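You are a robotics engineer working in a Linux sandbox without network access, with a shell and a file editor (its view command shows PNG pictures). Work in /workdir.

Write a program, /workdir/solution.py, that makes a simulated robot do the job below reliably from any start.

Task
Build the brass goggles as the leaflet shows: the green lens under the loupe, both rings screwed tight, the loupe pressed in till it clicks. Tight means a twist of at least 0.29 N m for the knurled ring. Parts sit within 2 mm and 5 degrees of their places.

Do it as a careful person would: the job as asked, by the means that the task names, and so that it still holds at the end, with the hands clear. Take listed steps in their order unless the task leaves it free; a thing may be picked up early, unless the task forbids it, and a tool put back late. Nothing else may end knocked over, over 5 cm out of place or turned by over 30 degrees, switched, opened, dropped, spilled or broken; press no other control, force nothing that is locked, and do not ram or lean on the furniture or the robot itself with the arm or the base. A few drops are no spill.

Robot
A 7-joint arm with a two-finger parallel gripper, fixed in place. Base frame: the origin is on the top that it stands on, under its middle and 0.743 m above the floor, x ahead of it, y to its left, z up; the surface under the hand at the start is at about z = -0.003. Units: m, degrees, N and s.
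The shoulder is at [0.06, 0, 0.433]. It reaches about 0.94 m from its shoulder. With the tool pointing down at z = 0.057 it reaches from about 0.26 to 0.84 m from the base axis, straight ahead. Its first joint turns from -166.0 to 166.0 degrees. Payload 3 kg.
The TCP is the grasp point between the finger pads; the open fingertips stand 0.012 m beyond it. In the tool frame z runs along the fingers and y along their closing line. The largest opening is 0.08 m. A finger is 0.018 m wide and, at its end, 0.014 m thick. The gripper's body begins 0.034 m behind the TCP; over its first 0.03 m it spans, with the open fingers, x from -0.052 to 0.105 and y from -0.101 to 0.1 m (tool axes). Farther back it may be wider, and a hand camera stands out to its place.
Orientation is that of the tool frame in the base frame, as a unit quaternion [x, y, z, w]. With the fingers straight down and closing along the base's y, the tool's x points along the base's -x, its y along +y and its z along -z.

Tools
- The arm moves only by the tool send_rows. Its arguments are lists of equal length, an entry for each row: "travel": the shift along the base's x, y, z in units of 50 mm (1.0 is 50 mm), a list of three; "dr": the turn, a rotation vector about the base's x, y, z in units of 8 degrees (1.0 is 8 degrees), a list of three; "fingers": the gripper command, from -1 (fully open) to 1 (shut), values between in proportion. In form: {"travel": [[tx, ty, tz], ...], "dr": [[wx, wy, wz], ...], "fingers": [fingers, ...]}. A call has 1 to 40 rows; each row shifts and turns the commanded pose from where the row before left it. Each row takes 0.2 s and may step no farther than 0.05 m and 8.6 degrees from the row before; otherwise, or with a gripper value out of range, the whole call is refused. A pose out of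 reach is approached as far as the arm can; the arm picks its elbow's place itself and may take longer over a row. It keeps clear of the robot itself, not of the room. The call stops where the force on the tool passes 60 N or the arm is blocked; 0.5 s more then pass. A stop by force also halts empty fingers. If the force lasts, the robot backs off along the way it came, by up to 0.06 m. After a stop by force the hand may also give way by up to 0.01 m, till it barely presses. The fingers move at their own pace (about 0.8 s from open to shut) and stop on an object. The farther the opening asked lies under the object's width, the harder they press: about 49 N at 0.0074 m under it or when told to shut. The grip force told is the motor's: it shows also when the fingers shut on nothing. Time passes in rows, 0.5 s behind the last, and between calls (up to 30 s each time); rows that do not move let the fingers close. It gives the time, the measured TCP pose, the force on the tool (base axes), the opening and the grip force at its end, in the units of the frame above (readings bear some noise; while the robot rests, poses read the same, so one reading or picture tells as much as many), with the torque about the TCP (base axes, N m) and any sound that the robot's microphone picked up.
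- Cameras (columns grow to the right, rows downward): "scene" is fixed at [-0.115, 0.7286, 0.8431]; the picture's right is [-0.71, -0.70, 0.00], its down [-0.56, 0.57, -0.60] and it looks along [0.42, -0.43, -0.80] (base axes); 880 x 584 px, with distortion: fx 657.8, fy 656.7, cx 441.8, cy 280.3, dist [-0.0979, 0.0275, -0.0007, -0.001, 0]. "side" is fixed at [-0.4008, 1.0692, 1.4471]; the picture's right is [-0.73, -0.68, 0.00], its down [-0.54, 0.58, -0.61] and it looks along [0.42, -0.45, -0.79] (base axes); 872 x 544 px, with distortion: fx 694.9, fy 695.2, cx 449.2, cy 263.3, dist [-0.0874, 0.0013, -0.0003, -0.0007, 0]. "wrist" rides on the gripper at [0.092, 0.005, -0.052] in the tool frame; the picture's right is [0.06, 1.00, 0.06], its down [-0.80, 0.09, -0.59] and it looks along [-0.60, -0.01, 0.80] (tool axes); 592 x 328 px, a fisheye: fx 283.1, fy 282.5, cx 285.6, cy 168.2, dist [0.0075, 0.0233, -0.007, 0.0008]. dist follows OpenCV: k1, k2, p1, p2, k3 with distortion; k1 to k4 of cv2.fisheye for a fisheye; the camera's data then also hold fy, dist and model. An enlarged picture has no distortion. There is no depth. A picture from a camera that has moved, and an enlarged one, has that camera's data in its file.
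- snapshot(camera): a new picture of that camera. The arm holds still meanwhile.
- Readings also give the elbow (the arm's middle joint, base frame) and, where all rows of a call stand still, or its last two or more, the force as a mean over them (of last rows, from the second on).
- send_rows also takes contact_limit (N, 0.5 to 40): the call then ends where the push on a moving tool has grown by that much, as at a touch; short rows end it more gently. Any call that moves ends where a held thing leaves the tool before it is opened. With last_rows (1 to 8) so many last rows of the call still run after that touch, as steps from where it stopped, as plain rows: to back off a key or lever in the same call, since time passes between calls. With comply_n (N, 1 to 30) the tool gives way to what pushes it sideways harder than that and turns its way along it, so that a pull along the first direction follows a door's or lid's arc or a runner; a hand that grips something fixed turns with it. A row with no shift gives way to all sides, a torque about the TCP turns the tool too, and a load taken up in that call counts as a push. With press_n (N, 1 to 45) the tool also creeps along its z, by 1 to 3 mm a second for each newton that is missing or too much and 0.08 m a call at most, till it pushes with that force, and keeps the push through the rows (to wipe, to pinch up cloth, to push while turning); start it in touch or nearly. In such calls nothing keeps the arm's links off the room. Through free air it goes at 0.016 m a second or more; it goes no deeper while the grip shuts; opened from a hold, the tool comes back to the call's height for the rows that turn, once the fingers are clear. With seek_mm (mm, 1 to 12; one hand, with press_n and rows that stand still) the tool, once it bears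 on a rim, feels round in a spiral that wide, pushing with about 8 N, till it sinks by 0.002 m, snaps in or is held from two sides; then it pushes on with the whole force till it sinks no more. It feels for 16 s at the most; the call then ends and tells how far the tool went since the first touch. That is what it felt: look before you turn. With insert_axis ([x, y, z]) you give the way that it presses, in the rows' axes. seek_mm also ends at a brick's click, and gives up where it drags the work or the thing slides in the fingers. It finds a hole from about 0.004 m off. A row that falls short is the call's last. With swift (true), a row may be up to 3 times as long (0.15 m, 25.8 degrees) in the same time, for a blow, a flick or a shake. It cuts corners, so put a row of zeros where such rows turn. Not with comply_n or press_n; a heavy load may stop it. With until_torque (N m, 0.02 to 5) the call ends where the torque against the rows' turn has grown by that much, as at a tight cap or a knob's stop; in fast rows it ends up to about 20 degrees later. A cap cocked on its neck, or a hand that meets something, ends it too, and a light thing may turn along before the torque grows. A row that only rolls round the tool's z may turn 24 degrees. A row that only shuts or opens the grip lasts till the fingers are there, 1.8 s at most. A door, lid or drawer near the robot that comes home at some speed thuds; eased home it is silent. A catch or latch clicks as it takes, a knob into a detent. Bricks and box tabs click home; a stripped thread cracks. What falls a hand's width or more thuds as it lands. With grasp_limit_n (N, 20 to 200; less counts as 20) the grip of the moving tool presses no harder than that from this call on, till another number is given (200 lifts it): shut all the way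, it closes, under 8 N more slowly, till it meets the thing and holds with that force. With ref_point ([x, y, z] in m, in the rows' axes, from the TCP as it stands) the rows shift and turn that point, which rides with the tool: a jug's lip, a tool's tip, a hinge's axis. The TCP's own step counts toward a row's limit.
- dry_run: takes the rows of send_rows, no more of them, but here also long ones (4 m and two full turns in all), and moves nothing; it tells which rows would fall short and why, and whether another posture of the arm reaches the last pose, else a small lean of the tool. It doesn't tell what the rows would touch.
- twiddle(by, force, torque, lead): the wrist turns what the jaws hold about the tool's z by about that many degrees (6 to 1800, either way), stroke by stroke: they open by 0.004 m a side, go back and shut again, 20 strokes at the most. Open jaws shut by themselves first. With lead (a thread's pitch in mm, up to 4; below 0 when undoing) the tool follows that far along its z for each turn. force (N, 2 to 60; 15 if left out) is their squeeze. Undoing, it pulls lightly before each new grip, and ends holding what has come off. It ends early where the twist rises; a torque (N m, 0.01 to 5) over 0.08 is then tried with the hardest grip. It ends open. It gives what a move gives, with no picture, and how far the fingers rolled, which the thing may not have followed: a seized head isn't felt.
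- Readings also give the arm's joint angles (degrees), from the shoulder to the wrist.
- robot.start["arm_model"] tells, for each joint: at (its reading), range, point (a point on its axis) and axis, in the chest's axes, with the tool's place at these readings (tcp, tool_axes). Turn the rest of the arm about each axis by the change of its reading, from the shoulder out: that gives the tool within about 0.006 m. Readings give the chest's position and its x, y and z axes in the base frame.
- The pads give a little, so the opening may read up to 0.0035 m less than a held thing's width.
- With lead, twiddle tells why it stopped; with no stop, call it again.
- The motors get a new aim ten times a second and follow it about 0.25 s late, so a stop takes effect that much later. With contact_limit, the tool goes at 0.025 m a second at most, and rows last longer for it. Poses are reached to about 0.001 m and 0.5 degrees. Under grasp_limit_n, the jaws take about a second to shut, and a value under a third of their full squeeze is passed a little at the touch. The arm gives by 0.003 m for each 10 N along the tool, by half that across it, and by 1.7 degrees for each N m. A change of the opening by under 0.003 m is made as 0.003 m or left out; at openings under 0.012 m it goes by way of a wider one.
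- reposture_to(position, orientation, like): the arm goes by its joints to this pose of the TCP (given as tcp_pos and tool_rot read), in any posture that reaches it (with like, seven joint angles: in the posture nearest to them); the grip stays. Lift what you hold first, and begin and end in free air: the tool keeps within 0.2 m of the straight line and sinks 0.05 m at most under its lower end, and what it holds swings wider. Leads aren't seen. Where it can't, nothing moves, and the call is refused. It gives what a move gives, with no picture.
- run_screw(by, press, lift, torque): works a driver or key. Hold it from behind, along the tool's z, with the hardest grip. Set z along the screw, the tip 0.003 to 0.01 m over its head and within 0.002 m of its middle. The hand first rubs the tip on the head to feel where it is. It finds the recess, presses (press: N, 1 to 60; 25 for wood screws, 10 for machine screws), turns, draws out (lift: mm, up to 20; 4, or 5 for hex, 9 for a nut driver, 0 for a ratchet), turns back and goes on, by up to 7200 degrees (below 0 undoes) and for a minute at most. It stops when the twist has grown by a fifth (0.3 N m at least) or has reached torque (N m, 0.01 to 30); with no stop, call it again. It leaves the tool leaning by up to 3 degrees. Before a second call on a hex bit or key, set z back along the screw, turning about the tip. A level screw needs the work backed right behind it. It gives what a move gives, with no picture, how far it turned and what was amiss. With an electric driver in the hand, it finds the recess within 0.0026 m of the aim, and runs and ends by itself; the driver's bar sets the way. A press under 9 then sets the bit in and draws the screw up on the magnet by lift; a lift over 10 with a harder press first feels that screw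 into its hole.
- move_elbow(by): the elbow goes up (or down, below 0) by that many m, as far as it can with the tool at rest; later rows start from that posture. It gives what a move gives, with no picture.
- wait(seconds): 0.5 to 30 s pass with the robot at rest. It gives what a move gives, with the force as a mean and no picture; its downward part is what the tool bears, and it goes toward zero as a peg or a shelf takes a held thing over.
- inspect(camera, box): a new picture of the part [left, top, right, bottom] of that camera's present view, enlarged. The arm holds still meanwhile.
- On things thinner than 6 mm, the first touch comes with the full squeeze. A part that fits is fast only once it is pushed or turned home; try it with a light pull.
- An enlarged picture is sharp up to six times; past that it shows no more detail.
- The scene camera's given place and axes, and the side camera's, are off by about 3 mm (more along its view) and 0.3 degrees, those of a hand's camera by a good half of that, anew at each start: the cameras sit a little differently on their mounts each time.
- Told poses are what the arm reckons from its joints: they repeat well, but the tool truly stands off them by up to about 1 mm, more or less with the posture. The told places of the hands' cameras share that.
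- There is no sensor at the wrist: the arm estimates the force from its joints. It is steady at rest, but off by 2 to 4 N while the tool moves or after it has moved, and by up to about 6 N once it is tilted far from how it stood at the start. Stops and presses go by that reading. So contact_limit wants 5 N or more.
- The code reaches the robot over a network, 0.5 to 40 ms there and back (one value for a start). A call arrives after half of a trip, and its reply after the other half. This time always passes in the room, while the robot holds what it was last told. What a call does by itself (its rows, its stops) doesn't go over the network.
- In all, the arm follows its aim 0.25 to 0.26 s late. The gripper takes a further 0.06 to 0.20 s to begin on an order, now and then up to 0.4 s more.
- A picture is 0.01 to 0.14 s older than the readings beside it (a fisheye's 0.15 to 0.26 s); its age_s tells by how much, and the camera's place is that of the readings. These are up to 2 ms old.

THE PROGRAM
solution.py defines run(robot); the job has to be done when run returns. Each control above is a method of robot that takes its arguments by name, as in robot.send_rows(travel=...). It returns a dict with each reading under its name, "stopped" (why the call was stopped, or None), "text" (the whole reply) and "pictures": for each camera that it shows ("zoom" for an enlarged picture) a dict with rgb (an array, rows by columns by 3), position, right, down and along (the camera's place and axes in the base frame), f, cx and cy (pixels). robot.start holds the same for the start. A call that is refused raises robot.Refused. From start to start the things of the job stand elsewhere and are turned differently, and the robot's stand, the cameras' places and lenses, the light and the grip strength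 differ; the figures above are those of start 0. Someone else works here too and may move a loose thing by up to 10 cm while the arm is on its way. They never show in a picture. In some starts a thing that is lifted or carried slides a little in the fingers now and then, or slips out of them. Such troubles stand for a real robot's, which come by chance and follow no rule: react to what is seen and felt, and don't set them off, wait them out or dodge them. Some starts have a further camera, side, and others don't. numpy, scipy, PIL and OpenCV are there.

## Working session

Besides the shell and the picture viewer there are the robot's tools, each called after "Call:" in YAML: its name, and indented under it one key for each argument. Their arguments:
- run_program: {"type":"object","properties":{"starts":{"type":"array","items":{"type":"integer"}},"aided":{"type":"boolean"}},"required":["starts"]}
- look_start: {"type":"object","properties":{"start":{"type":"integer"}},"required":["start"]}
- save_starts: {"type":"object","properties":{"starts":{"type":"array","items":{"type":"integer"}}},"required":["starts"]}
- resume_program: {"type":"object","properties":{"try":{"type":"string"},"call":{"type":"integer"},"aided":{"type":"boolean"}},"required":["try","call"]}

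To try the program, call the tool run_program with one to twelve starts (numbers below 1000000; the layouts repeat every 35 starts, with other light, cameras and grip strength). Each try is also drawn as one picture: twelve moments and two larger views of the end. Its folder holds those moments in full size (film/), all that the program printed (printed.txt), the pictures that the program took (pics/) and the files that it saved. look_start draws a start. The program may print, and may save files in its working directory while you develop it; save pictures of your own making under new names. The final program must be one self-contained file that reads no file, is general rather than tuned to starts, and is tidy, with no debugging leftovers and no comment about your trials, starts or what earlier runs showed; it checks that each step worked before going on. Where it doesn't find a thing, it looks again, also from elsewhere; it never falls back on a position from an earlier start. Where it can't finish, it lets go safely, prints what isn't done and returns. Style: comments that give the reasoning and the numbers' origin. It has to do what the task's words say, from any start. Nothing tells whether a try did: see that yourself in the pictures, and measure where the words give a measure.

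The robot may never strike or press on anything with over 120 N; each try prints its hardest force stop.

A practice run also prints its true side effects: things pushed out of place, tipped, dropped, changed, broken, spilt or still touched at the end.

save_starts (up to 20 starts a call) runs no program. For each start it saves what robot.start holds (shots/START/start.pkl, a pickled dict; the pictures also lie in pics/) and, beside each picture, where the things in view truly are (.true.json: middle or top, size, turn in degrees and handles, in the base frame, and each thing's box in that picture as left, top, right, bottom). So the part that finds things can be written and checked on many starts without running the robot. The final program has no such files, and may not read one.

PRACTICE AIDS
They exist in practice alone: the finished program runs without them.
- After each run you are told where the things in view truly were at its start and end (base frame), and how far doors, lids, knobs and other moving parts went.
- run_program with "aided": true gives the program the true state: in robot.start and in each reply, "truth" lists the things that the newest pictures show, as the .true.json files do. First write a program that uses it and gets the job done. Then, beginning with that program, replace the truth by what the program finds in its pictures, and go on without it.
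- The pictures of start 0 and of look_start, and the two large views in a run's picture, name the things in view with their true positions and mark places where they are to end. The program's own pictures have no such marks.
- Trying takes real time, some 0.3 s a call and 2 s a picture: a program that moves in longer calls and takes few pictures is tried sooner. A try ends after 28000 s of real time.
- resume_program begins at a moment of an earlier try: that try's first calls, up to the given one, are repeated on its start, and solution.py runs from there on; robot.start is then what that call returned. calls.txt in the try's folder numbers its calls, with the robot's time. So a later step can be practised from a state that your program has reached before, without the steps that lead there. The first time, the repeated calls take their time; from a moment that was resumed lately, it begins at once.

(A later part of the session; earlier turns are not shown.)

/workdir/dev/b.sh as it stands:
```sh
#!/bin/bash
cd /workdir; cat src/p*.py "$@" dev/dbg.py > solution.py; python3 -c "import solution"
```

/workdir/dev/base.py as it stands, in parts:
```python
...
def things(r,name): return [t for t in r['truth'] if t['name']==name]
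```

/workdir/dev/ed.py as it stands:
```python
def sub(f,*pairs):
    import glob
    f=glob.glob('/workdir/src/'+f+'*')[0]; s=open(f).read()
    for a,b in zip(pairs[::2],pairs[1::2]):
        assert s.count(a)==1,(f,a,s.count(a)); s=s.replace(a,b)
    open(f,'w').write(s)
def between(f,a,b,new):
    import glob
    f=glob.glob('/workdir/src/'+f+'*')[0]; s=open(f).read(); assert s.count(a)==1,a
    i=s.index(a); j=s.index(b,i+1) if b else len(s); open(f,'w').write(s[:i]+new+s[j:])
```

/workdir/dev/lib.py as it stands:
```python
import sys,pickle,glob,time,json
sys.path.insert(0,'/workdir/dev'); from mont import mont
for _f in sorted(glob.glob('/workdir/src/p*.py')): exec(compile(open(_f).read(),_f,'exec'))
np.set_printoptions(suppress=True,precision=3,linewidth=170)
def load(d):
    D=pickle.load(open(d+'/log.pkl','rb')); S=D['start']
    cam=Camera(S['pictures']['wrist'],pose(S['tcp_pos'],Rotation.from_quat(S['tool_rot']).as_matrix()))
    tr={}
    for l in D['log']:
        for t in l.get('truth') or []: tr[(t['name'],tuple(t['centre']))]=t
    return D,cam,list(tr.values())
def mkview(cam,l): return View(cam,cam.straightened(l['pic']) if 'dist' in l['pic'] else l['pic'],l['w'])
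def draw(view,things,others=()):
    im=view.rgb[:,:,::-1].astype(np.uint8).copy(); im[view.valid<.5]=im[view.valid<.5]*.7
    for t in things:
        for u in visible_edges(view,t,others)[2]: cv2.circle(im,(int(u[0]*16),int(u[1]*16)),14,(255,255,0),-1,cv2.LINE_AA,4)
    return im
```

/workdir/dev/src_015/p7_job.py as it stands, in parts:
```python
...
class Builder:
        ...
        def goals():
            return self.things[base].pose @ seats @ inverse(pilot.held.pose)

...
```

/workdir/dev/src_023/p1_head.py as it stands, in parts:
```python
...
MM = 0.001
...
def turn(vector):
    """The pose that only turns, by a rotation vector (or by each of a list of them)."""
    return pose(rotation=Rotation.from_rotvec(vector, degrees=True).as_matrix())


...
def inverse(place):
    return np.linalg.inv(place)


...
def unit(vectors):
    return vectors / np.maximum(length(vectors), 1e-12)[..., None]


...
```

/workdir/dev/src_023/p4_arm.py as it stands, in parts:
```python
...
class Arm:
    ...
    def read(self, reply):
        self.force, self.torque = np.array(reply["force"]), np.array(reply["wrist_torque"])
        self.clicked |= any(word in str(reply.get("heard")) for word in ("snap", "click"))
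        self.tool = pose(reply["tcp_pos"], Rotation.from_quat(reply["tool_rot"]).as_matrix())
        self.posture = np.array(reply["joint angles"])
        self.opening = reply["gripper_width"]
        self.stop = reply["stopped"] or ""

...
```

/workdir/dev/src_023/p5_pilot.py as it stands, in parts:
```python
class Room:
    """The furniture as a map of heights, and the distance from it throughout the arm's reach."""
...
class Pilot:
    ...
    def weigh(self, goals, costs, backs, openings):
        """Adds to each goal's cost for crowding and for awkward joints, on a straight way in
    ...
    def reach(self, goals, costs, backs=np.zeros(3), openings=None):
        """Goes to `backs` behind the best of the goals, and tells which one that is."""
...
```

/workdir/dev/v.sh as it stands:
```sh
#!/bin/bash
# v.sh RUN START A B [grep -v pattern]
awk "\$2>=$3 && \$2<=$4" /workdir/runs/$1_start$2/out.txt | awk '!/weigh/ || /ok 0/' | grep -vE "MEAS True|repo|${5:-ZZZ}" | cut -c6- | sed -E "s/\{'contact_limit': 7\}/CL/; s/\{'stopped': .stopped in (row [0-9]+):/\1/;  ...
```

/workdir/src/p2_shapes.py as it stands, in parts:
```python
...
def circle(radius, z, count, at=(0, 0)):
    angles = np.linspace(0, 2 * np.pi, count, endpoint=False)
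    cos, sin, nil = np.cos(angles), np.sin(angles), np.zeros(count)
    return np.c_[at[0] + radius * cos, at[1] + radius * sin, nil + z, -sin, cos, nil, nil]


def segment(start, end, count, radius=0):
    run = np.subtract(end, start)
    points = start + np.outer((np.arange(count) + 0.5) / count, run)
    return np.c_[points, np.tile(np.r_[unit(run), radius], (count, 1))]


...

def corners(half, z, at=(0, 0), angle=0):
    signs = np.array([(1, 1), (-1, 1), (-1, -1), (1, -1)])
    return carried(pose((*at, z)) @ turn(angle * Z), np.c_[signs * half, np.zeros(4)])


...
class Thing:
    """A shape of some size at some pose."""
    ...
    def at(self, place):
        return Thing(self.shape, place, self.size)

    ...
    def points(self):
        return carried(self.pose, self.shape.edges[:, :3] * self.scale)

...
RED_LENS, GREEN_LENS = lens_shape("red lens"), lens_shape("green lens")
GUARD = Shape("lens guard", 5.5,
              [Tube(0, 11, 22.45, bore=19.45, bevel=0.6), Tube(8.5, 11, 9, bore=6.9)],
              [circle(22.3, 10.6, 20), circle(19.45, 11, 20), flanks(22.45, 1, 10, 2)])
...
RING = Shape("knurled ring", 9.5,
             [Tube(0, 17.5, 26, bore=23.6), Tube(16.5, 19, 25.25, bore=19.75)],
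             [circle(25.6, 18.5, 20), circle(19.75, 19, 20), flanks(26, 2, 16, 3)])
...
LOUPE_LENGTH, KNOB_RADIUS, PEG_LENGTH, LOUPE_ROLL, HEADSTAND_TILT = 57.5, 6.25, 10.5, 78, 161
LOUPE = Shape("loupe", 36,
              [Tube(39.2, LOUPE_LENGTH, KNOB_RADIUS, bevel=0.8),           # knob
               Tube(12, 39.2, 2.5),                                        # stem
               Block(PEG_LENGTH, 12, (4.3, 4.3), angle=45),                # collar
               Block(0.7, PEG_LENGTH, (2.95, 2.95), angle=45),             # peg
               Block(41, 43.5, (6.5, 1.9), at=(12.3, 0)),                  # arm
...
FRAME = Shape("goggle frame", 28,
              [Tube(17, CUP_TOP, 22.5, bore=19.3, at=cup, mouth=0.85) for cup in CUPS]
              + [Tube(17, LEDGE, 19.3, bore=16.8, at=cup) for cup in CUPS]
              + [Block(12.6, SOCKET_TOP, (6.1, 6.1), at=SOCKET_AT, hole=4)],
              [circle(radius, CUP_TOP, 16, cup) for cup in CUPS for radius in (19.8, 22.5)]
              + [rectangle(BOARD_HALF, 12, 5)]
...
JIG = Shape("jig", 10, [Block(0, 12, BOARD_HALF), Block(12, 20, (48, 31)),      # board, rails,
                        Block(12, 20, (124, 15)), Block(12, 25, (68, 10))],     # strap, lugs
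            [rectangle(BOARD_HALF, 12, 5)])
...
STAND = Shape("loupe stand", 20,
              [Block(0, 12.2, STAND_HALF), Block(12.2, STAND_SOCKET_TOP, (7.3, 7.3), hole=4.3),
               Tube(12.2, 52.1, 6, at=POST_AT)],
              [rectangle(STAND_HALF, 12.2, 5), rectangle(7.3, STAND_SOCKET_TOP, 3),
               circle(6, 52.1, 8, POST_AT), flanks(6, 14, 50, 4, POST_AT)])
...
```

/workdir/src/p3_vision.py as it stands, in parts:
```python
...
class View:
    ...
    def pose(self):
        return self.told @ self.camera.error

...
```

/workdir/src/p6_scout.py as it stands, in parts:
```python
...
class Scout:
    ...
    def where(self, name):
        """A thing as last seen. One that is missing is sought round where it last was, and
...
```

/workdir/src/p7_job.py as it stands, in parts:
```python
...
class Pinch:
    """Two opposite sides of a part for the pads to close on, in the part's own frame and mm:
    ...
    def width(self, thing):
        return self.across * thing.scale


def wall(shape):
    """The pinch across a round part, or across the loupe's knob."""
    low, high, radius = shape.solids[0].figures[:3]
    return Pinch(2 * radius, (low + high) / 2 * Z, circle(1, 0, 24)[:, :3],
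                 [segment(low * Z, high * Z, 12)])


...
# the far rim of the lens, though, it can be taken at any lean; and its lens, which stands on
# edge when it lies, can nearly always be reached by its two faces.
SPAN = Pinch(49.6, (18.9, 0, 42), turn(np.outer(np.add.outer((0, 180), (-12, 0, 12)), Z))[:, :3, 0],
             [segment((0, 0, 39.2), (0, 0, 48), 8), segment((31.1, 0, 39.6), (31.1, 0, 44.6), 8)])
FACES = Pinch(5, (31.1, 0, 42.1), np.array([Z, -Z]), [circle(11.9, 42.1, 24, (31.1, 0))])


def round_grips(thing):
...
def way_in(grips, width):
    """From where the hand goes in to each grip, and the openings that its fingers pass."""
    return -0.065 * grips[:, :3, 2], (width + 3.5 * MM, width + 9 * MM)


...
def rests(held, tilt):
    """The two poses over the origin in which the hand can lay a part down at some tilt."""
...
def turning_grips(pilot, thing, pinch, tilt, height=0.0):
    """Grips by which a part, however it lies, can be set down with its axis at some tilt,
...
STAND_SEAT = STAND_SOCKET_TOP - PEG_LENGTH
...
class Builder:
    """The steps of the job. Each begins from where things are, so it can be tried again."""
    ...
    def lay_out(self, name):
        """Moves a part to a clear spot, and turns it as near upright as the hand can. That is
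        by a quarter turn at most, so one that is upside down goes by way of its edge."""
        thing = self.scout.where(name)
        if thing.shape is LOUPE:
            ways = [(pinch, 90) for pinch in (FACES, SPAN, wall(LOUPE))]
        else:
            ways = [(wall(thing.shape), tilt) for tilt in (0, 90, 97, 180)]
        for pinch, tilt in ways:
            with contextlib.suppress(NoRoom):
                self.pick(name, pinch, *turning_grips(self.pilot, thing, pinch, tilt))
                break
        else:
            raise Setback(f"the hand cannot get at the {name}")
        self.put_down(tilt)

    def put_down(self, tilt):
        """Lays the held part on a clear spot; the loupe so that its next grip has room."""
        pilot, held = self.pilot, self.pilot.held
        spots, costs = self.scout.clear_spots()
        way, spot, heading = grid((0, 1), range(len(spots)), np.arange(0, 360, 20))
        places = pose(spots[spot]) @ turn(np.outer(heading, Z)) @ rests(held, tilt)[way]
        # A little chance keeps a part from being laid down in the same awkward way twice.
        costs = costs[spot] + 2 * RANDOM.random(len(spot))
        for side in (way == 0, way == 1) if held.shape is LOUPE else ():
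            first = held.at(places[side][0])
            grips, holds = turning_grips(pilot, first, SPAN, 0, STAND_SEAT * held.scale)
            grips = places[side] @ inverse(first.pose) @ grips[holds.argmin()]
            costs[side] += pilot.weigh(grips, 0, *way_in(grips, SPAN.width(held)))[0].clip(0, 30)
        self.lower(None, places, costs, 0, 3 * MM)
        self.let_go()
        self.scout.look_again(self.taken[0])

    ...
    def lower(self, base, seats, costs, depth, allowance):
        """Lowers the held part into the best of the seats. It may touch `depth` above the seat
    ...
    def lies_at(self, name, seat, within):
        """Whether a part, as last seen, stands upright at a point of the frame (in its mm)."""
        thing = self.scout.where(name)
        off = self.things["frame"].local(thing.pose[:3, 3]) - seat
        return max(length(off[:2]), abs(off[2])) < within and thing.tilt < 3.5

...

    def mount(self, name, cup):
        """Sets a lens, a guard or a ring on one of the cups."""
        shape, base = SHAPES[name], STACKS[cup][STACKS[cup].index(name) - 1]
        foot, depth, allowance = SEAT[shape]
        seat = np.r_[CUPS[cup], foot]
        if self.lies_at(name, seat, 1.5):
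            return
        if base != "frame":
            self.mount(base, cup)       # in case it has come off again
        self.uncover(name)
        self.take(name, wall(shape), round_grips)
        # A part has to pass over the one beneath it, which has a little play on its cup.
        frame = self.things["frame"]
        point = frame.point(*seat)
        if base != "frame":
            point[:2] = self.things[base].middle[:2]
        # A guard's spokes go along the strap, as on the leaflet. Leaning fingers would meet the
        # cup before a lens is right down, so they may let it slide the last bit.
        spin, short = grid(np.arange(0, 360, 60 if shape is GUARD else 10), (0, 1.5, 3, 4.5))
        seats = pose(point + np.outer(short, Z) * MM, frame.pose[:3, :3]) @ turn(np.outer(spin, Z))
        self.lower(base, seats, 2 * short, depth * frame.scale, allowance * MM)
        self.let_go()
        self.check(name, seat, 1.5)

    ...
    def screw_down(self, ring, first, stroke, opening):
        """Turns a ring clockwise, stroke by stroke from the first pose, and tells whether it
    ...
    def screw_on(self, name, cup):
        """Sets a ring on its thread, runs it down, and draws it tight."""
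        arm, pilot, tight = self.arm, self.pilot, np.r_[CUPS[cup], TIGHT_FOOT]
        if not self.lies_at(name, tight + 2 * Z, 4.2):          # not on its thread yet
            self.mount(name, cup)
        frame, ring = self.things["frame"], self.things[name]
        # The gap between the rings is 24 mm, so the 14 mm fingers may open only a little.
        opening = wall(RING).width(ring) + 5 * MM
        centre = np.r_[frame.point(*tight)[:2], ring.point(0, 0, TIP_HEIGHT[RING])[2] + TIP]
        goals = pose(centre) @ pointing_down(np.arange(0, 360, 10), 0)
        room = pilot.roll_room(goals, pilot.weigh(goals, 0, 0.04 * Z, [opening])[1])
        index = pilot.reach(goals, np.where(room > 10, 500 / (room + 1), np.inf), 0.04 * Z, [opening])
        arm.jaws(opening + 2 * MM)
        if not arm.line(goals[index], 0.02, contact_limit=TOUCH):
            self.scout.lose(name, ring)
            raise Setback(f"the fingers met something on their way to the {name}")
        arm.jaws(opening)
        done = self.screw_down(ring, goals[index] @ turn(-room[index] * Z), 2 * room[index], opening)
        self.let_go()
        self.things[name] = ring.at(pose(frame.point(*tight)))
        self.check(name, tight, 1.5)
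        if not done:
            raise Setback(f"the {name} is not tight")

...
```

```bash
cd /workdir && python3 - <<'E'
exec(open('dev/ed.py').read())
sub('p7','''# edge when it lies, can nearly always be reached by its two faces.
''','''# edge when it lies, can nearly always be reached by its two faces. On its head it offers its stem.
''','''[circle(11.9, 42.1, 24, (31.1, 0))])
''','''[circle(11.9, 42.1, 24, (31.1, 0))])
STEM = Pinch(5, (0, 0, 26), circle(1, 0, 24)[:, :3], [segment(13 * Z, 39 * Z, 12)])
''','''            ways = [(pinch, 90) for pinch in (FACES, SPAN, wall(LOUPE))]
''','''            # From its head it only has to be leant well over, and then settles on its side.
            ways = [(pinch, 90) for pinch in (FACES, SPAN, wall(LOUPE))]
            ways += [(STEM, tilt) for tilt in (105, 120, 135, HEADSTAND_TILT)]
''','''        places = pose(spots[spot]) @ turn(np.outer(heading, Z)) @ rests(held, tilt)[way]
''','''        places = pose(spots[spot]) @ turn(np.outer(heading, Z))
''','''        for side in (way == 0, way == 1) if held.shape is LOUPE else ():
            first = held.at(places[side][0])
            grips, holds = turning_grips(pilot, first, SPAN, 0, STAND_SEAT * held.scale)
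            grips = places[side] @ inverse(first.pose) @ grips[holds.argmin()]
            costs[side] += pilot.weigh(grips, 0, *way_in(grips, SPAN.width(held)))[0].clip(0, 30)
        self.lower(None, places, costs, 0, 3 * MM)
''','''        for side, rest in enumerate(rests(held, 90)) if held.shape is LOUPE else ():
            grips, holds = turning_grips(pilot, held.at(places[0] @ rest), SPAN, 0,
                                         STAND_SEAT * held.scale)
            grips = places[way == side] @ inverse(places[0]) @ grips[holds.argmin()]
            crowding = pilot.weigh(grips, 0, *way_in(grips, SPAN.width(held)))[0]
            costs[way == side] += crowding.clip(0, 30)
        self.lower(None, places @ rests(held, tilt)[way], costs, 0, 3 * MM)
''','''    def mount(self, name, cup):
        """Sets a lens, a guard or a ring on one of the cups."""
''','''    def mount(self, name, cup, within=1.5):
        """Sets a lens, a guard or a ring on one of the cups, unless it sits there already."""
''','''        if self.lies_at(name, seat, 1.5):
            return
        if base != "frame":
            self.mount(base, cup)       # in case it has come off again
''','''        if self.lies_at(name, seat, within):
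            return
        # The part beneath may have come off again; a few mm are only the frame's play in its jig.
        if base != "frame":
            self.mount(base, cup, 8)
''','''        index = pilot.reach(goals, np.where(room > 10, 500 / (room + 1), np.inf), 0.04 * Z, [opening])
''','''        costs = np.where(room > 10, 500 / (room + 1), np.inf)      # about the strokes needed
        index = pilot.reach(goals, costs, 0.04 * Z, [opening])
''','''        done = self.screw_down(ring, goals[index] @ turn(-room[index] * Z), 2 * room[index], opening)
''','''        first = goals[index] @ turn(-room[index] * Z)
        done = self.screw_down(ring, first, 2 * room[index], opening)
''')
E
cat > dev/x3.py <<'E'

# resume harness: RD, ST, FIRST are set by dev/res.sh
import pickle
_init=Builder.__init__
def _i(self,robot):
    old=pickle.load(open(RD+'/rec.pkl','rb'))['start']
    robot.start=dict(old,**{k:v for k,v in robot.start.items() if k not in('pictures','arm_model')})
    _init(self,robot)
    ALL={s.name:s for s in (FRAME,JIG,STAND,LOUPE,RING,GUARD,RED_LENS,GREEN_LENS)}
    S=pickle.load(open(RD+'/'+ST,'rb')); T=lambda t:t and Thing(ALL[t[0]],t[1],t[2])
    self.things.update({k:T(t) for k,t in S['things'].items()})
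    self.scout.camera.error=S['err']; R=pickle.load(open(RD+'/room.pkl','rb')); self.pilot.room=Room(*R); self.scout.cloud=R[2]
    import glob,os
    S0=pickle.load(open(RD+'/st%d.pkl'%sorted(int(os.path.basename(f)[2:-4]) for f in glob.glob(RD+'/st*.pkl'))[1],'rb'))
    self.scout.bench=Delaunay(np.vstack([self.pilot.hub,*[T(t).points() for t in S0['things'].values()]])[:,:2])
    for k,t in S0['things'].items():
        if k not in self.things: self.scout.last_seen[k]=T(t)
Builder.__init__=_i
_steps=Builder.steps
Builder.steps=lambda self:_steps(self)[FIRST:]
E
cat > dev/res.sh <<'E'
#!/bin/bash
# res.sh RUNDIRNAME stN.pkl FIRSTSTEP : debug build that resumes from a saved state
cd /workdir; (echo; echo "RD,ST,FIRST='/workdir/runs/$1','$2',$3"; cat dev/x3.py) > /tmp/x3.py; dev/b.sh /tmp/x3.py
E
chmod +x dev/res.sh; dev/res.sh 024_start170 st376.pkl 8; sed -n 372,380p runs/024_start170/calls.txt | cut -c1-120
```

```text
372 688.3 s reposture_to
373 691.4 s reposture_to
374 692.4 s wait
375 693.5 s send_rows
376 695.1 s send_rows
377 697.3 s reposture_to
378 698.9 s reposture_to
379 699.9 s wait
380 699.9 s snapshot
```

Call:
resume_program:
  try: "024_start170"
  call: 376

```text
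start 170: the program ran to its end; ended at 1178 s after 280 calls; force stops 0; side effects: none; picture: runs/025_start170/film.png
truly, at the start (base frame, m): red lens middle [0.129, 0.532, 0.001], turned 48.0 degrees; lens guard middle [0.146, 0.311, -0.001], turned -90.0 degrees; green lens middle [0.35, 0.409, 0.001], turned 174.0 degrees; lens guard middle [0.251, 0.271, -0.001], turned -87.0 degrees; knurled ring middle [0.263, 0.731, 0.003], turned -82.0 degrees; knurled ring middle [0.164, 0.384, 0.003], turned 81.0 degrees; clip-on loupe middle [0.312, 0.268, 0.004], turned -151.0 degrees; goggle frame middle [0.279, 0.426, 0.017], turned -93.0 degrees
truly, at the end (base frame, m): red lens middle [0.278, 0.461, 0.03], turned 26.0 degrees; lens guard middle [0.274, 0.39, 0.035], turned -34.0 degrees; green lens middle [0.274, 0.389, 0.03], turned 145.0 degrees; lens guard middle [0.279, 0.461, 0.035], turned 86.0 degrees; knurled ring middle [0.279, 0.461, 0.034], turned 38.0 degrees; knurled ring middle [0.274, 0.389, 0.034], turned -177.0 degrees; clip-on loupe middle [0.282, 0.38, 0.037], turned -94.0 degrees; goggle frame middle [0.279, 0.425, 0.017], turned -94.0 degrees; leaflet middle [0.548, 0.411, 0.131], turned -96.0 degrees
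The goggles are built.
```

```bash
cd /workdir && python3 dev/sum.py 025 | cut -c1-600; dev/v.sh 025 170 0 280 "jaws|CL p|r0 p" | grep -v "no room" | head -70
```

```text
025_start170 OK 877s miss0 low [0.8, 0.82] [@26 noroom] LAY@26 PUT@39 LAY@98 PUT@113 LAY@159 PUT@174 SEEK@224 snap@269(15.9) rss223 cpu177
 1 ROOM 0
 1 ROOM 14076
 1 STEP fit_loupe
 12 SEARCH loupe 0.52[396 206 15] 0.29[545 241 0] 0.28[401 199 3] 0.27[513 197 6]
 26 FIT#1 0.83 loupe [400.4 217.7 46.7] tilt160.9 yaw56.2 d [ 0.6 0.7 -0.7] r [-0.2 -2.9 1.2]
 26 ROOM 13943
 26 STEP stand_loupe
 26 STEP lay_out loupe
 32 FIT#2 0.93 loupe [399.7 218.4 47.9] tilt160.3 yaw55.7 d [-0.7 0.4 1.3] r [-0.7 -0.1 -0.3]
 33 jaws p [352.1 254.5 58. ] F [2.2, -0.2, -3.0] Tz -0.2 w14.0/0 
 34 [ 35.2 -34.5 -25.7] r0 CL p [386.8 220.1 33. ] F [3.1, -1.3, -3.1] Tz -0.2 w14.0/0 
 35 [ 5.1 -5. -3.9] r0 CL p [392.8 215.5 28.6] F [1.0, -2.3, -3.5] w14.0/0 
 36 jaws {'grasp_limit_n': 200} p [392.8 215.6 28.6] F [1.1, -2.3, -3.2] w2.9/67 
 37 [ 0. 0. 40.] r0 p [392.1 215.4 68.5] F [3.6, -0.8, -3.6] Tz -0.25 w2.9/67 
 39 FIT#3 0.84 loupe [399.2 221.2 87.9] tilt158.6 yaw47.4 d [-2.4 2.4 0.4] r [-1.6 0.6 -8. ]
 39 STEP put_down 105
 44 FIT#4 0.81 loupe [171.8 614. 35. ] tilt101.8 yaw-30.0 d [-0. 1.9 0.8] r [ 2.1 -3. -2.6]
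 49 FIT#5 0.77 loupe [173.7 610.1 36.8] tilt104.4 yaw-26.2 d [-0.3 -1.3 1.4] r [1.9 2.2 1. ]
 50 [ 0.2 0.9 -20.4] r-1 CL p [182.7 629.6 15.9] F [2.1, -2.1, -0.8] w3.4/67 row 2 TOUCH
 51 [ 0.3 0.1 15.7] r-0 p [183. 629.4 31.5] F [1.3, -1.5, -3.2] w3.4/68 
 54 FIT#6 0.85 loupe [174. 610.4 36.9] tilt104.0 yaw-26.1 d [-0.2 -0.3 2. ] r [2.4 1.8 1.2]
 55 [ -0. 0.4 -20.5] r-1 CL p [182.4 629.8 16.4] F [3.5, -1.2, -2.7] w3.6/67 row 2 TOUCH
 56 [ 0.6 0.3 13.6] r-0 p [183.9 630.1 30.2] F [1.4, -0.2, -2.5] w3.6/66 
 59 FIT#7 0.79 loupe [174. 611.3 35.9] tilt105.5 yaw-26.2 d [-0.4 -0.3 0. ] r [-0.3 0.1 0.8]
 60 [ 0.3 0.2 -19.4] r-1 CL p [183.4 630.2 16. ] F [1.1, 1.1, -1.4] w3.6/67 row 2 TOUCH
 61 [-0.1 0.1 13.6] r-0 p [183.9 630.4 29.3] F [2.0, -1.3, -2.1] w3.6/68 
 64 FIT#8 0.84 loupe [173. 615. 37.8] tilt103.6 yaw-31.4 d [0.5 2.4 3.3] r [ 4.2 4.5 -4.2]
 64 weigh 720 ok 0
 69 [ 0. 0. -30.] r0 CL p [391.8 215.3 28.5] F [3.1, -2.4, -2.6] w3.6/67 
 70 jaws p [391.8 215.3 28.5] F [3.3, -2.1, -3.0] w13.6/0 
 71 [ 0. 0. 50.] r0 p [392.3 215.1 78.9] F [2.6, -1.6, -3.4] Tz -0.35 w13.6/0 
 72 jaws p [392.3 215.1 78.8] F [2.6, -1.7, -3.6] Tz -0.35 w79.8/0 
 72 STEP fit_loupe
 84 SEARCH loupe 0.59[395 208 13] 0.29[497 457 1] 0.25[386 215 0] 0.23[403 228 16]
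 98 FIT#9 0.83 loupe [402.8 217.1 46.5] tilt161.1 yaw64.2 d [0.2 0. 1. ] r [ 0.6 -1.6 -1.5]
 98 ROOM 13942
 98 STEP stand_loupe
 98 STEP lay_out loupe
106 FIT#10 0.95 loupe [402.8 217.6 47.8] tilt160.7 yaw63.9 d [0.3 0. 1.4] r [-1. -0.5 0. ]
107 jaws p [350.3 248.1 62.5] F [2.1, -1.7, -3.0] w13.6/0 
108 [ 38.4 -29.6 -28.8] r-0 CL p [389.2 218.5 33.5] F [1.2, -2.7, -2.7] w13.6/0 
109 [ 5.4 -4.2 -4.3] r0 CL p [394.4 215.1 28.9] F [1.8, -1.1, -2.9] w13.6/0 
110 jaws {'grasp_limit_n': 200} p [394.4 215. 28.9] F [1.7, -1.2, -2.9] w3.1/67 
111 [ 0. 0. 40.] r0 p [394.4 214.3 69.1] F [4.9, -2.1, -4.0] Tz -0.29 w3.2/67 
113 FIT#11 0.87 loupe [406.1 216.5 88.5] tilt159.2 yaw59.0 d [ 1. -0.3 0.8] r [-0.2 2.4 -5.5]
113 STEP put_down 105
119 FIT#12 0.80 loupe [124.3 350.4 40.1] tilt106.4 yaw51.0 d [-0.9 1. 3.5] r [-9.9 6.3 -2.3]
119 weigh 720 ok 0
126 [ 0. 0. -30.] r0 CL p [394.6 214.2 29.8] F [1.1, -0.6, -5.1] w3.6/68 
127 jaws p [394.6 214.1 29.7] F [1.1, -0.7, -5.0] w13.6/0 
128 [ 0. 0. 50.] r0 p [394.5 214.2 79.3] F [1.6, -0.5, -4.6] w13.6/0 
129 jaws p [394.5 214.4 79.3] F [1.5, -0.9, -4.6] w79.9/0 
129 STEP fit_loupe
141 SEARCH loupe 0.58[396 206 13] 0.28[518 442 4] 0.27[415 219 5] 0.27[407 202 -2]
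159 FIT#13 0.82 loupe [405.2 214.5 47.4] tilt160.8 yaw53.4 d [-0.3 1.1 2.1] r [-0.7 0.4 -0.1]
159 ROOM 13940
159 STEP stand_loupe
159 STEP lay_out loupe
167 FIT#14 0.96 loupe [405.1 215.5 47.7] tilt161.2 yaw53.2 d [0.7 0.5 0.2] r [-0.8 -1.4 0.4]
168 jaws p [341. 242.1 56.9] F [4.2, -3.2, -3.4] w13.9/0 
169 [ 45.9 -24.6 -23.6] r-0 CL p [387.9 217.1 33.8] F [1.6, -1.6, -2.6] w13.9/0 
170 [ 6.4 -3.6 -3.4] r0 CL p [394.5 213.6 29.9] F [1.6, -3.1, -2.1] w13.9/0 
171 jaws {'grasp_limit_n': 200} p [394.5 213.6 29.8] F [1.6, -3.0, -2.3] w3.6/67 
172 [ 0. 0. 40.] r0 p [393.7 213.8 70.2] F [2.1, -2.1, -2.9] w3.6/67 
174 FIT#15 0.91 loupe [405.1 216.5 88.8] tilt160.7 yaw55.8 d [-0.2 0.7 0.9] r [0. 0.7 2.3]
174 STEP put_down 105
179 FIT#16 0.95 loupe [ 83.9 311.4 34.9] tilt105.2 yaw-26.7 d [ 0.7 -0.8 -1.3] r [-1.2 -1.3 0.1]
180 [ 0.1 0.3 -17.7] r0 CL p [ 92.1 332. 19. ] F [2.6, -2.4, -1.5] w3.6/66 
181 [ 0. 0. -4.] r0 CL p [ 91.5 332.2 15.7] F [3.4, -0.3, -2.7] w3.6/68 row 3 TOUCH
182 [ 0.2 0.2 -1. ] r0 p [ 91.5 332.2 15.6] F [3.4, -1.3, 0.7] w3.6/67 
```

```bash
cd /workdir && dev/v.sh 025 170 182 280 "jaws|CL p|r0 p" | grep -vE "no room|jaws" | sed -n 1,40p; python3 - <<'E'
exec(open('dev/ed.py').read())
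sub('p7','''On its head it offers its stem.''','''On its head it offers its peg.''',
'''STEM = Pinch(5, (0, 0, 26), circle(1, 0, 24)[:, :3], [segment(13 * Z, 39 * Z, 12)])
''','''PEG = Pinch(5.9, (0, 0, 5), unit(corners(1, 0, angle=0)), [segment(Z, PEG_LENGTH * Z, 8)])
'''.replace(', angle=0',''),'''[(STEM, tilt) for tilt in (105, 120, 135, HEADSTAND_TILT)]''','''[(PEG, tilt) for tilt in (120, 135, HEADSTAND_TILT)]''')
E
dev/res.sh 024_start170 st376.pkl 8; python3 -c "
exec(open('dev/lib.py').read()); print(PEG.lines)"
```

```text
182 [ 0.2 0.2 -1. ] r0 p [ 91.5 332.2 15.6] F [3.4, -1.3, 0.7] w3.6/67 
183 [-0.2 -0.2 0.9] r0 p [ 91.6 332.2 15.7] F [3.9, -0.4, -2.8] w3.6/67 
185 [ 0. 0. 50.] r0 p [ 91.6 332.1 65.6] F [0.2, 0.2, -2.3] w13.6/0 
196 FIT#17 0.80 loupe [ 82.7 306.2 -0.4] tilt89.6 yaw-29.2 d [-0.6 -3.9 -5. ] r [13.2 -8.4 1.1]
202 FIT#18 0.84 loupe [ 81.9 306.3 -1.2] tilt89.5 yaw-29.3 d [-0.8 0.1 -0.8] r [-0.3 -0.7 -0.1]
204 [-18. -32.2 -44.4] r-0 CL p [121.4 341.1 16.5] F [3.2, 1.1, -4.0] w56.0/0 
205 [-2.5 -4.6 -6.2] r0 CL p [118.6 336.7 10.4] F [2.7, -0.8, -3.2] Tz -0.22 w56.0/0 
207 [ 0. 0. 40.] r0 p [119.1 336.3 49.9] F [2.7, -0.3, -1.9] Tz -0.22 w45.5/67 
209 FIT#19 0.85 loupe [ 82.5 306.5 39.6] tilt90.7 yaw-29.2 d [0.2 0.4 0.3] r [ 0.3 2.6 -0.1]
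216 FIT#20 0.84 loupe stand [344.2 131.8 -5.8] tilt0.2 yaw-92.9 d [ 0.4 -0.2 0.3] r [0. 0. 0.3]
218 FIT#21 0.80 loupe [344.4 131.7 38.6] tilt0.6 yaw-138.3 d [ 0.3 -0.2 0.2] r [ 0. 0.4 -0.1]
219 [ -0.3 0.1 -18.8] r0 CL p [324.1 124.6 63.3] F [3.0, -1.5, -3.7] w45.5/67 
220 [ 0. 0. -13.9] r0 CL p [325.4 124.8 58.5] F [1.5, -0.6, -2.7] Tz -0.24 w45.5/66 row 6 TOUCH
221 [-0.2 0. -1.1] r0 p [325.3 124.9 58.4] F [4.7, -0.9, 2.2] Tz -0.26 w45.5/67 
222 [-0.2 0. -1.1] r0 p [325.3 124.8 58.2] F [5.4, -1.0, 4.9] Tz -0.26 w45.5/67 
223 [ 0.2 -0.1 1.9] r-0 p [324.9 124.6 58.4] F [5.6, -1.0, -2.0] w45.5/67 
226 [ 0. 0. 50.] r0 p [325.8 124.3 100.2] F [1.8, -1.8, -3.4] w55.4/0 
236 FIT#22 0.84 loupe [344.7 131.9 6.6] tilt6.1 yaw-137.9 d [-3.8 -1.5 -0.1] r [ 4.2 -4.8 0.4]
245 FIT#23 0.93 goggle frame [275.2 424.7 -5.7] tilt0.0 yaw-94.0 d [ 0.2 -0.2 -0. ] r [ 0. 0. -0.]
249 FIT#24 0.86 loupe [344.5 131. 5.6] tilt5.9 yaw-137.9 d [-0.2 -0.7 -1. ] r [-0.3 -0. -0. ]
251 [ 5.7 4.6 -57.3] r-0 CL p [341.3 129.2 63.9] F [2.8, -1.3, -0.2] w21.1/0 
252 [ 0.8 0.8 -8. ] r0 CL p [342.2 128.8 55.9] F [-0.3, -1.5, -2.5] w21.1/0 
254 [-3.2 -2.6 39.8] r0 p [339.1 127.5 96.4] F [1.4, -1.7, -1.5] w11.1/67 
256 FIT#25 0.92 loupe [341.2 129.9 46.5] tilt6.0 yaw-138.2 d [0.4 0.6 0.7] r [ 0.3 0.3 -0.1]
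260 FIT#26 0.90 goggle frame [275.7 424.7 -5.9] tilt0.0 yaw-94.1 d [ 0.5 -0. -0.2] r [ 0. 0. -0.1]
262 FIT#27 0.88 loupe [293.3 365.1 42.6] tilt0.2 yaw130.9 d [ 0. -0.1 0. ] r [-0.1 0.2 -0.2]
263 [ 0.4 0. -19.2] r0 CL p [295.1 364. 73.3] F [1.6, -0.4, -0.6] w11.1/67 
264 [ 0. 0. -13.9] r0 CL p [295.4 364.3 60.6] F [1.1, 0.6, 1.0] w10.9/67 
265 [ 0. 0. -1.5] r0 p [295.3 364.2 60.6] F [1.4, 1.7, 3.6] w10.9/67 
266 [ 0. 0.1 -1.5] r0 p [295.4 364.4 60.5] F [-0.3, -0.4, 8.1] w10.9/67 
267 [-0.1 -0.1 -1.5] r0 p [295.4 364.4 60.4] F [0.6, 0.2, 12.7] w10.9/67 
268 [-0. -0. -1.5] r0 p [295.4 364.4 60.4] F [0.0, -0.6, 15.9] w10.9/67 
269 [-0.1 -0.1 -1.5] r0 p [294.8 364.7 59.6] F [0.7, -1.2, 19.3] w10.9/67 heard': 'snap' 
270 [-0. 1.2 7.4] r-0 p [294.7 364.7 59.7] F [2.5, 1.2, -1.5] w10.9/67 
272 [ 0. 0. 50.] r0 p [294.7 364.3 109.4] F [2.0, -1.1, -1.7] w20.9/0 
279 FIT#28 0.89 goggle frame [275.6 424.8 -5.8] tilt0.0 yaw-93.9 d [-0.1 0.1 0.1] r [0. 0. 0.2]
279 FIT#29 0.83 loupe [293.8 364.9 10.5] tilt0.6 yaw131.1 d [ 0.6 -1. 1. ] r [-0.5 0.4 0.1]
279 AT loupe True [ 0.5 0.1 -0. ] tilt0.6
279 STEP withdraw
280 END rss 223 cpu 177
[[ 0.707  0.707  0.   ]
 [-0.707  0.707  0.   ]
 [-0.707 -0.707  0.   ]
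 [ 0.707 -0.707  0.   ]]
```

Call:
resume_program:
  try: "024_start170"
  call: 376

```text
start 170: the program ran to its end; ended at 970 s after 151 calls; force stops 0; side effects: none; picture: runs/026_start170/film.png
truly, at the start (base frame, m): red lens middle [0.129, 0.532, 0.001], turned 48.0 degrees; lens guard middle [0.146, 0.311, -0.001], turned -90.0 degrees; green lens middle [0.35, 0.409, 0.001], turned 174.0 degrees; lens guard middle [0.251, 0.271, -0.001], turned -87.0 degrees; knurled ring middle [0.263, 0.731, 0.003], turned -82.0 degrees; knurled ring middle [0.164, 0.384, 0.003], turned 81.0 degrees; clip-on loupe middle [0.312, 0.268, 0.004], turned -151.0 degrees; goggle frame middle [0.279, 0.426, 0.017], turned -93.0 degrees
truly, at the end (base frame, m): red lens middle [0.278, 0.461, 0.03], turned 26.0 degrees; lens guard middle [0.274, 0.39, 0.035], turned -34.0 degrees; green lens middle [0.274, 0.389, 0.03], turned 145.0 degrees; lens guard middle [0.279, 0.461, 0.035], turned 86.0 degrees; knurled ring middle [0.279, 0.461, 0.034], turned 38.0 degrees; knurled ring middle [0.274, 0.389, 0.034], turned -177.0 degrees; clip-on loupe middle [0.281, 0.38, 0.037], turned -92.0 degrees; goggle frame middle [0.279, 0.425, 0.017], turned -94.0 degrees; leaflet middle [0.548, 0.411, 0.131], turned -96.0 degrees; offcut box middle [0.258, 0.907, 0.024], turned 47.0 degrees
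The goggles are built.
```

```bash
cd /workdir && python3 dev/sum.py 026 | cut -c1-300; dev/b.sh; df -h /workdir | tail -1; du -sh runs
```

```text
026_start170 OK 307s miss2 low [0.82, 0.83] [@33 noroom] LAY@33 PUT@43 SEEK@92 snap@140(16.3) rss227 cpu148
/dev/vda        252G  7.5G   74G  10% /
5.8G	runs
```

Call:
run_program:
  starts: [300,301,302,303,304,305,306,309,310,326]

```text
start 300: the program ran to its end; ended at 805 s after 445 calls; force stops 0; side effects: none; picture: runs/027_start300/film.png
truly, at the start (base frame, m): red lens middle [0.255, 0.613, 0.005], turned 125.0 degrees; lens guard middle [0.172, 0.735, 0.003], turned -99.0 degrees; green lens middle [0.295, 0.1, 0.005], turned 98.0 degrees; lens guard middle [0.374, 0.296, 0.003], turned -159.0 degrees; knurled ring middle [0.383, 0.734, 0.007], turned -15.0 degrees; knurled ring middle [0.297, 0.204, 0.007], turned 85.0 degrees; clip-on loupe middle [0.472, 0.212, 0.007], turned 96.0 degrees; goggle frame middle [0.337, 0.48, 0.023], turned -91.0 degrees
truly, at the end (base frame, m): red lens middle [0.335, 0.52, 0.036], turned 108.0 degrees; lens guard middle [0.335, 0.52, 0.042], turned -150.0 degrees; green lens middle [0.332, 0.442, 0.036], turned -149.0 degrees; lens guard middle [0.332, 0.442, 0.042], turned -92.0 degrees; knurled ring middle [0.335, 0.52, 0.04], turned 43.0 degrees; knurled ring middle [0.333, 0.442, 0.04], turned -121.0 degrees; clip-on loupe middle [0.343, 0.432, 0.044], turned -94.0 degrees; goggle frame middle [0.337, 0.481, 0.023], turned -92.0 degrees; leaflet middle [0.631, 0.451, 0.121], turned -89.0 degrees
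The goggles are built.

start 301: the program ran to its end; ended at 997 s after 538 calls; force stops 0; side effects: none; picture: runs/027_start301/film.png
truly, at the start (base frame, m): red lens middle [0.392, 0.685, 0.002], turned -32.0 degrees; lens guard middle [0.458, 0.559, 0.0], turned -16.0 degrees; green lens middle [0.268, 0.285, 0.002], turned 175.0 degrees; lens guard middle [0.461, 0.69, 0.0], turned -150.0 degrees; knurled ring middle [0.448, 0.495, 0.004], turned -58.0 degrees; knurled ring middle [0.271, 0.57, 0.004], turned -122.0 degrees; clip-on loupe middle [0.27, 0.449, 0.005], turned -31.0 degrees
truly, at the end (base frame, m): red lens middle [0.363, 0.509, 0.032], turned -11.0 degrees; lens guard middle [0.363, 0.509, 0.037], turned 26.0 degrees; green lens middle [0.354, 0.435, 0.032], turned 178.0 degrees; lens guard middle [0.354, 0.435, 0.037], turned -155.0 degrees; knurled ring middle [0.363, 0.509, 0.036], turned 164.0 degrees; knurled ring middle [0.354, 0.435, 0.036], turned 72.0 degrees; clip-on loupe middle [0.362, 0.424, 0.04], turned -98.0 degrees; goggle frame middle [0.361, 0.472, 0.019], turned -97.0 degrees; leaflet middle [0.642, 0.476, 0.121], turned -93.0 degrees
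The goggles are built.

start 302: the program ran to its end; ended at 882 s after 485 calls; force stops 0; side effects: none; picture: runs/027_start302/film.png
truly, at the start (base frame, m): red lens middle [0.143, 0.405, 0.0], turned -6.0 degrees; lens guard middle [0.175, 0.354, -0.002], turned 30.0 degrees; green lens middle [0.39, 0.199, 0.0], turned -23.0 degrees; lens guard middle [0.092, 0.624, -0.002], turned 140.0 degrees; knurled ring middle [0.403, 0.631, 0.002], turned 176.0 degrees; knurled ring middle [0.367, 0.484, 0.002], turned 162.0 degrees; clip-on loupe middle [0.221, 0.142, 0.003], turned 172.0 degrees; leaflet middle [0.57, 0.361, 0.123], turned -83.0 degrees; gold filament spool middle [0.586, -0.122, 0.023], turned -58.0 degrees; rivet box middle [0.339, -0.096, 0.016], turned 0.0 degrees; goggle frame middle [0.259, 0.38, 0.017], turned -85.0 degrees
truly, at the end (base frame, m): red lens middle [0.254, 0.417, 0.03], turned -25.0 degrees; lens guard middle [0.259, 0.342, 0.035], turned 34.0 degrees; green lens middle [0.26, 0.343, 0.03], turned 9.0 degrees; lens guard middle [0.253, 0.417, 0.035], turned 91.0 degrees; knurled ring middle [0.254, 0.417, 0.034], turned -127.0 degrees; knurled ring middle [0.26, 0.343, 0.034], turned -158.0 degrees; clip-on loupe middle [0.27, 0.334, 0.037], turned -85.0 degrees; goggle frame middle [0.26, 0.38, 0.017], turned -85.0 degrees; leaflet middle [0.57, 0.361, 0.123], turned -83.0 degrees
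The goggles are built.

start 303: the program ran to its end; ended at 857 s after 457 calls; force stops 0; side effects: none; picture: runs/027_start303/film.png
truly, at the start (base frame, m): red lens middle [0.544, 0.141, 0.007], turned -155.0 degrees; lens guard middle [0.687, 0.341, 0.004], turned -144.0 degrees; green lens middle [0.504, 0.041, 0.007], turned 127.0 degrees; lens guard middle [0.626, 0.233, 0.004], turned -154.0 degrees; knurled ring middle [0.452, -0.081, 0.008], turned -114.0 degrees; knurled ring middle [0.407, 0.317, 0.008], turned -39.0 degrees; clip-on loupe middle [0.344, 0.205, 0.009], turned -58.0 degrees; gold filament spool middle [0.404, -0.305, 0.028], turned -121.0 degrees; rivet box middle [0.166, -0.209, 0.023], turned -39.0 degrees; leaflet middle [0.719, 0.005, 0.141], turned -130.0 degrees
truly, at the end (base frame, m): red lens middle [0.52, 0.232, 0.039], turned -147.0 degrees; lens guard middle [0.465, 0.171, 0.045], turned -132.0 degrees; green lens middle [0.465, 0.171, 0.039], turned 137.0 degrees; lens guard middle [0.52, 0.232, 0.045], turned -133.0 degrees; knurled ring middle [0.52, 0.232, 0.043], turned -149.0 degrees; knurled ring middle [0.465, 0.171, 0.043], turned -135.0 degrees; clip-on loupe middle [0.466, 0.157, 0.047], turned -132.0 degrees; goggle frame middle [0.495, 0.199, 0.025], turned -132.0 degrees; leaflet middle [0.719, 0.005, 0.141], turned -130.0 degrees
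The goggles are built.

start 304: the program ran to its end; ended at 1072 s after 592 calls; force stops 0; side effects: none; picture: runs/027_start304/film.png
truly, at the start (base frame, m): red lens middle [0.566, 0.475, 0.008], turned -60.0 degrees; lens guard middle [0.761, 0.267, 0.005], turned 124.0 degrees; green lens middle [0.462, 0.038, 0.008], turned -70.0 degrees; lens guard middle [0.477, 0.266, 0.005], turned -151.0 degrees; knurled ring middle [0.634, 0.134, 0.009], turned 115.0 degrees; knurled ring middle [0.547, -0.071, 0.009], turned -58.0 degrees; clip-on loupe middle [0.362, -0.057, 0.01], turned -70.0 degrees; goggle frame middle [0.579, 0.192, 0.024], turned -133.0 degrees
truly, at the end (base frame, m): red lens middle [0.601, 0.22, 0.036], turned -96.0 degrees; lens guard middle [0.602, 0.22, 0.041], turned 105.0 degrees; green lens middle [0.552, 0.169, 0.036], turned -33.0 degrees; lens guard middle [0.552, 0.169, 0.041], turned 104.0 degrees; knurled ring middle [0.602, 0.22, 0.04], turned -107.0 degrees; knurled ring middle [0.552, 0.169, 0.04], turned 98.0 degrees; clip-on loupe middle [0.552, 0.157, 0.043], turned -134.0 degrees; goggle frame middle [0.579, 0.193, 0.024], turned -134.0 degrees; leaflet middle [0.825, 0.009, 0.126], turned -134.0 degrees
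The goggles are built.

start 305: the program ran to its end; ended at 930 s after 505 calls; force stops 0; side effects: none; picture: runs/027_start305/film.png
truly, at the start (base frame, m): red lens middle [0.629, 0.052, 0.003], turned -138.0 degrees; lens guard middle [0.51, -0.017, 0.001], turned 163.0 degrees; green lens middle [0.422, 0.172, 0.003], turned -146.0 degrees; lens guard middle [0.34, 0.009, 0.001], turned -31.0 degrees; knurled ring middle [0.746, 0.272, 0.005], turned -59.0 degrees; knurled ring middle [0.714, 0.12, 0.005], turned 78.0 degrees; clip-on loupe middle [0.3, 0.047, 0.006], turned -99.0 degrees; rivet box middle [0.225, -0.288, 0.018], turned -50.0 degrees; gold filament spool middle [0.435, -0.436, 0.028], turned -115.0 degrees; goggle frame middle [0.542, 0.12, 0.021], turned -132.0 degrees
truly, at the end (base frame, m): red lens middle [0.567, 0.152, 0.035], turned -120.0 degrees; lens guard middle [0.513, 0.093, 0.041], turned 166.0 degrees; green lens middle [0.513, 0.093, 0.035], turned -159.0 degrees; lens guard middle [0.567, 0.151, 0.041], turned -75.0 degrees; knurled ring middle [0.567, 0.152, 0.04], turned 52.0 degrees; knurled ring middle [0.512, 0.093, 0.04], turned -155.0 degrees; clip-on loupe middle [0.512, 0.079, 0.044], turned -132.0 degrees; goggle frame middle [0.542, 0.12, 0.021], turned -133.0 degrees; leaflet middle [0.818, -0.026, 0.12], turned -134.0 degrees
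The goggles are built.

start 306: the program ran to its end; ended at 877 s after 485 calls; force stops 0; side effects: none; picture: runs/027_start306/film.png
truly, at the start (base frame, m): red lens middle [0.18, 0.697, -0.001], turned 110.0 degrees; lens guard middle [0.39, -0.011, -0.003], turned 19.0 degrees; green lens middle [0.168, 0.303, -0.001], turned -64.0 degrees; lens guard middle [0.233, 0.059, -0.003], turned 117.0 degrees; knurled ring middle [0.38, 0.238, 0.001], turned 126.0 degrees; knurled ring middle [0.384, 0.423, 0.001], turned -152.0 degrees; clip-on loupe middle [0.283, 0.102, 0.002], turned -122.0 degrees; leaflet middle [0.575, 0.384, 0.128], turned -87.0 degrees; goggle frame middle [0.28, 0.367, 0.016], turned -87.0 degrees
truly, at the end (base frame, m): red lens middle [0.276, 0.404, 0.029], turned 90.0 degrees; lens guard middle [0.278, 0.329, 0.034], turned 33.0 degrees; green lens middle [0.278, 0.329, 0.029], turned -3.0 degrees; lens guard middle [0.275, 0.404, 0.034], turned 88.0 degrees; knurled ring middle [0.275, 0.404, 0.033], turned -19.0 degrees; knurled ring middle [0.279, 0.329, 0.033], turned 15.0 degrees; clip-on loupe middle [0.288, 0.321, 0.036], turned -87.0 degrees; goggle frame middle [0.28, 0.367, 0.016], turned -88.0 degrees; leaflet middle [0.575, 0.384, 0.128], turned -87.0 degrees
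The goggles are built.

start 309: the program ran to its end; ended at 941 s after 516 calls; force stops 0; side effects: none; picture: runs/027_start309/film.png
truly, at the start (base frame, m): 
truly, at the end (base frame, m): red lens middle [0.359, 0.534, 0.031], turned -118.0 degrees; lens guard middle [0.359, 0.534, 0.036], turned 150.0 degrees; green lens middle [0.353, 0.463, 0.031], turned 98.0 degrees; lens guard middle [0.353, 0.464, 0.036], turned -95.0 degrees; knurled ring middle [0.353, 0.463, 0.035], turned -85.0 degrees; knurled ring middle [0.359, 0.534, 0.035], turned 138.0 degrees; clip-on loupe middle [0.361, 0.454, 0.038], turned -95.0 degrees; goggle frame middle [0.359, 0.498, 0.019], turned -95.0 degrees; leaflet middle [0.615, 0.571, 0.119], turned -112.0 degrees
The goggles are built.

start 310: the program ran to its end; ended at 813 s after 442 calls; force stops 0; side effects: none; picture: runs/027_start310/film.png
truly, at the start (base frame, m): red lens middle [0.129, 0.532, 0.001], turned 48.0 degrees; lens guard middle [0.145, 0.311, -0.001], turned -90.0 degrees; green lens middle [0.349, 0.409, 0.001], turned 174.0 degrees; lens guard middle [0.251, 0.271, -0.001], turned -87.0 degrees; knurled ring middle [0.262, 0.731, 0.003], turned -82.0 degrees; knurled ring middle [0.163, 0.384, 0.003], turned 81.0 degrees; clip-on loupe middle [0.316, 0.291, 0.004], turned -143.0 degrees; leaflet middle [0.548, 0.411, 0.131], turned -96.0 degrees; goggle frame middle [0.279, 0.426, 0.017], turned -93.0 degrees; rivet box middle [0.278, -0.085, 0.02], turned -6.0 degrees
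truly, at the end (base frame, m): red lens middle [0.279, 0.462, 0.03], turned 25.0 degrees; lens guard middle [0.274, 0.39, 0.035], turned -37.0 degrees; green lens middle [0.274, 0.39, 0.03], turned 178.0 degrees; lens guard middle [0.278, 0.461, 0.035], turned 30.0 degrees; knurled ring middle [0.278, 0.462, 0.034], turned 44.0 degrees; knurled ring middle [0.273, 0.39, 0.034], turned -168.0 degrees; clip-on loupe middle [0.282, 0.381, 0.037], turned -94.0 degrees; goggle frame middle [0.279, 0.426, 0.017], turned -94.0 degrees; leaflet middle [0.548, 0.411, 0.131], turned -96.0 degrees
The goggles are built.

start 326: the program ran to its end; ended at 888 s after 466 calls; force stops 0; side effects: none; picture: runs/027_start326/film.png
truly, at the start (base frame, m): red lens middle [0.113, 0.406, 0.0], turned -12.0 degrees; lens guard middle [0.378, 0.561, -0.002], turned -143.0 degrees; green lens middle [0.292, 0.708, 0.0], turned -170.0 degrees; lens guard middle [0.236, 0.32, -0.002], turned -102.0 degrees; knurled ring middle [0.232, 0.761, 0.002], turned -122.0 degrees; knurled ring middle [0.408, 0.32, 0.002], turned 107.0 degrees; clip-on loupe middle [0.184, 0.447, 0.003], turned -147.0 degrees; goggle frame middle [0.283, 0.498, 0.019], turned -88.0 degrees
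truly, at the end (base frame, m): red lens middle [0.279, 0.538, 0.032], turned -21.0 degrees; lens guard middle [0.279, 0.539, 0.038], turned -146.0 degrees; green lens middle [0.281, 0.458, 0.032], turned 160.0 degrees; lens guard middle [0.281, 0.458, 0.038], turned -28.0 degrees; knurled ring middle [0.279, 0.539, 0.037], turned -155.0 degrees; knurled ring middle [0.281, 0.458, 0.037], turned 94.0 degrees; clip-on loupe middle [0.291, 0.448, 0.041], turned -89.0 degrees; goggle frame middle [0.283, 0.499, 0.019], turned -89.0 degrees; leaflet middle [0.576, 0.512, 0.115], turned -85.0 degrees
The goggles are built.
```

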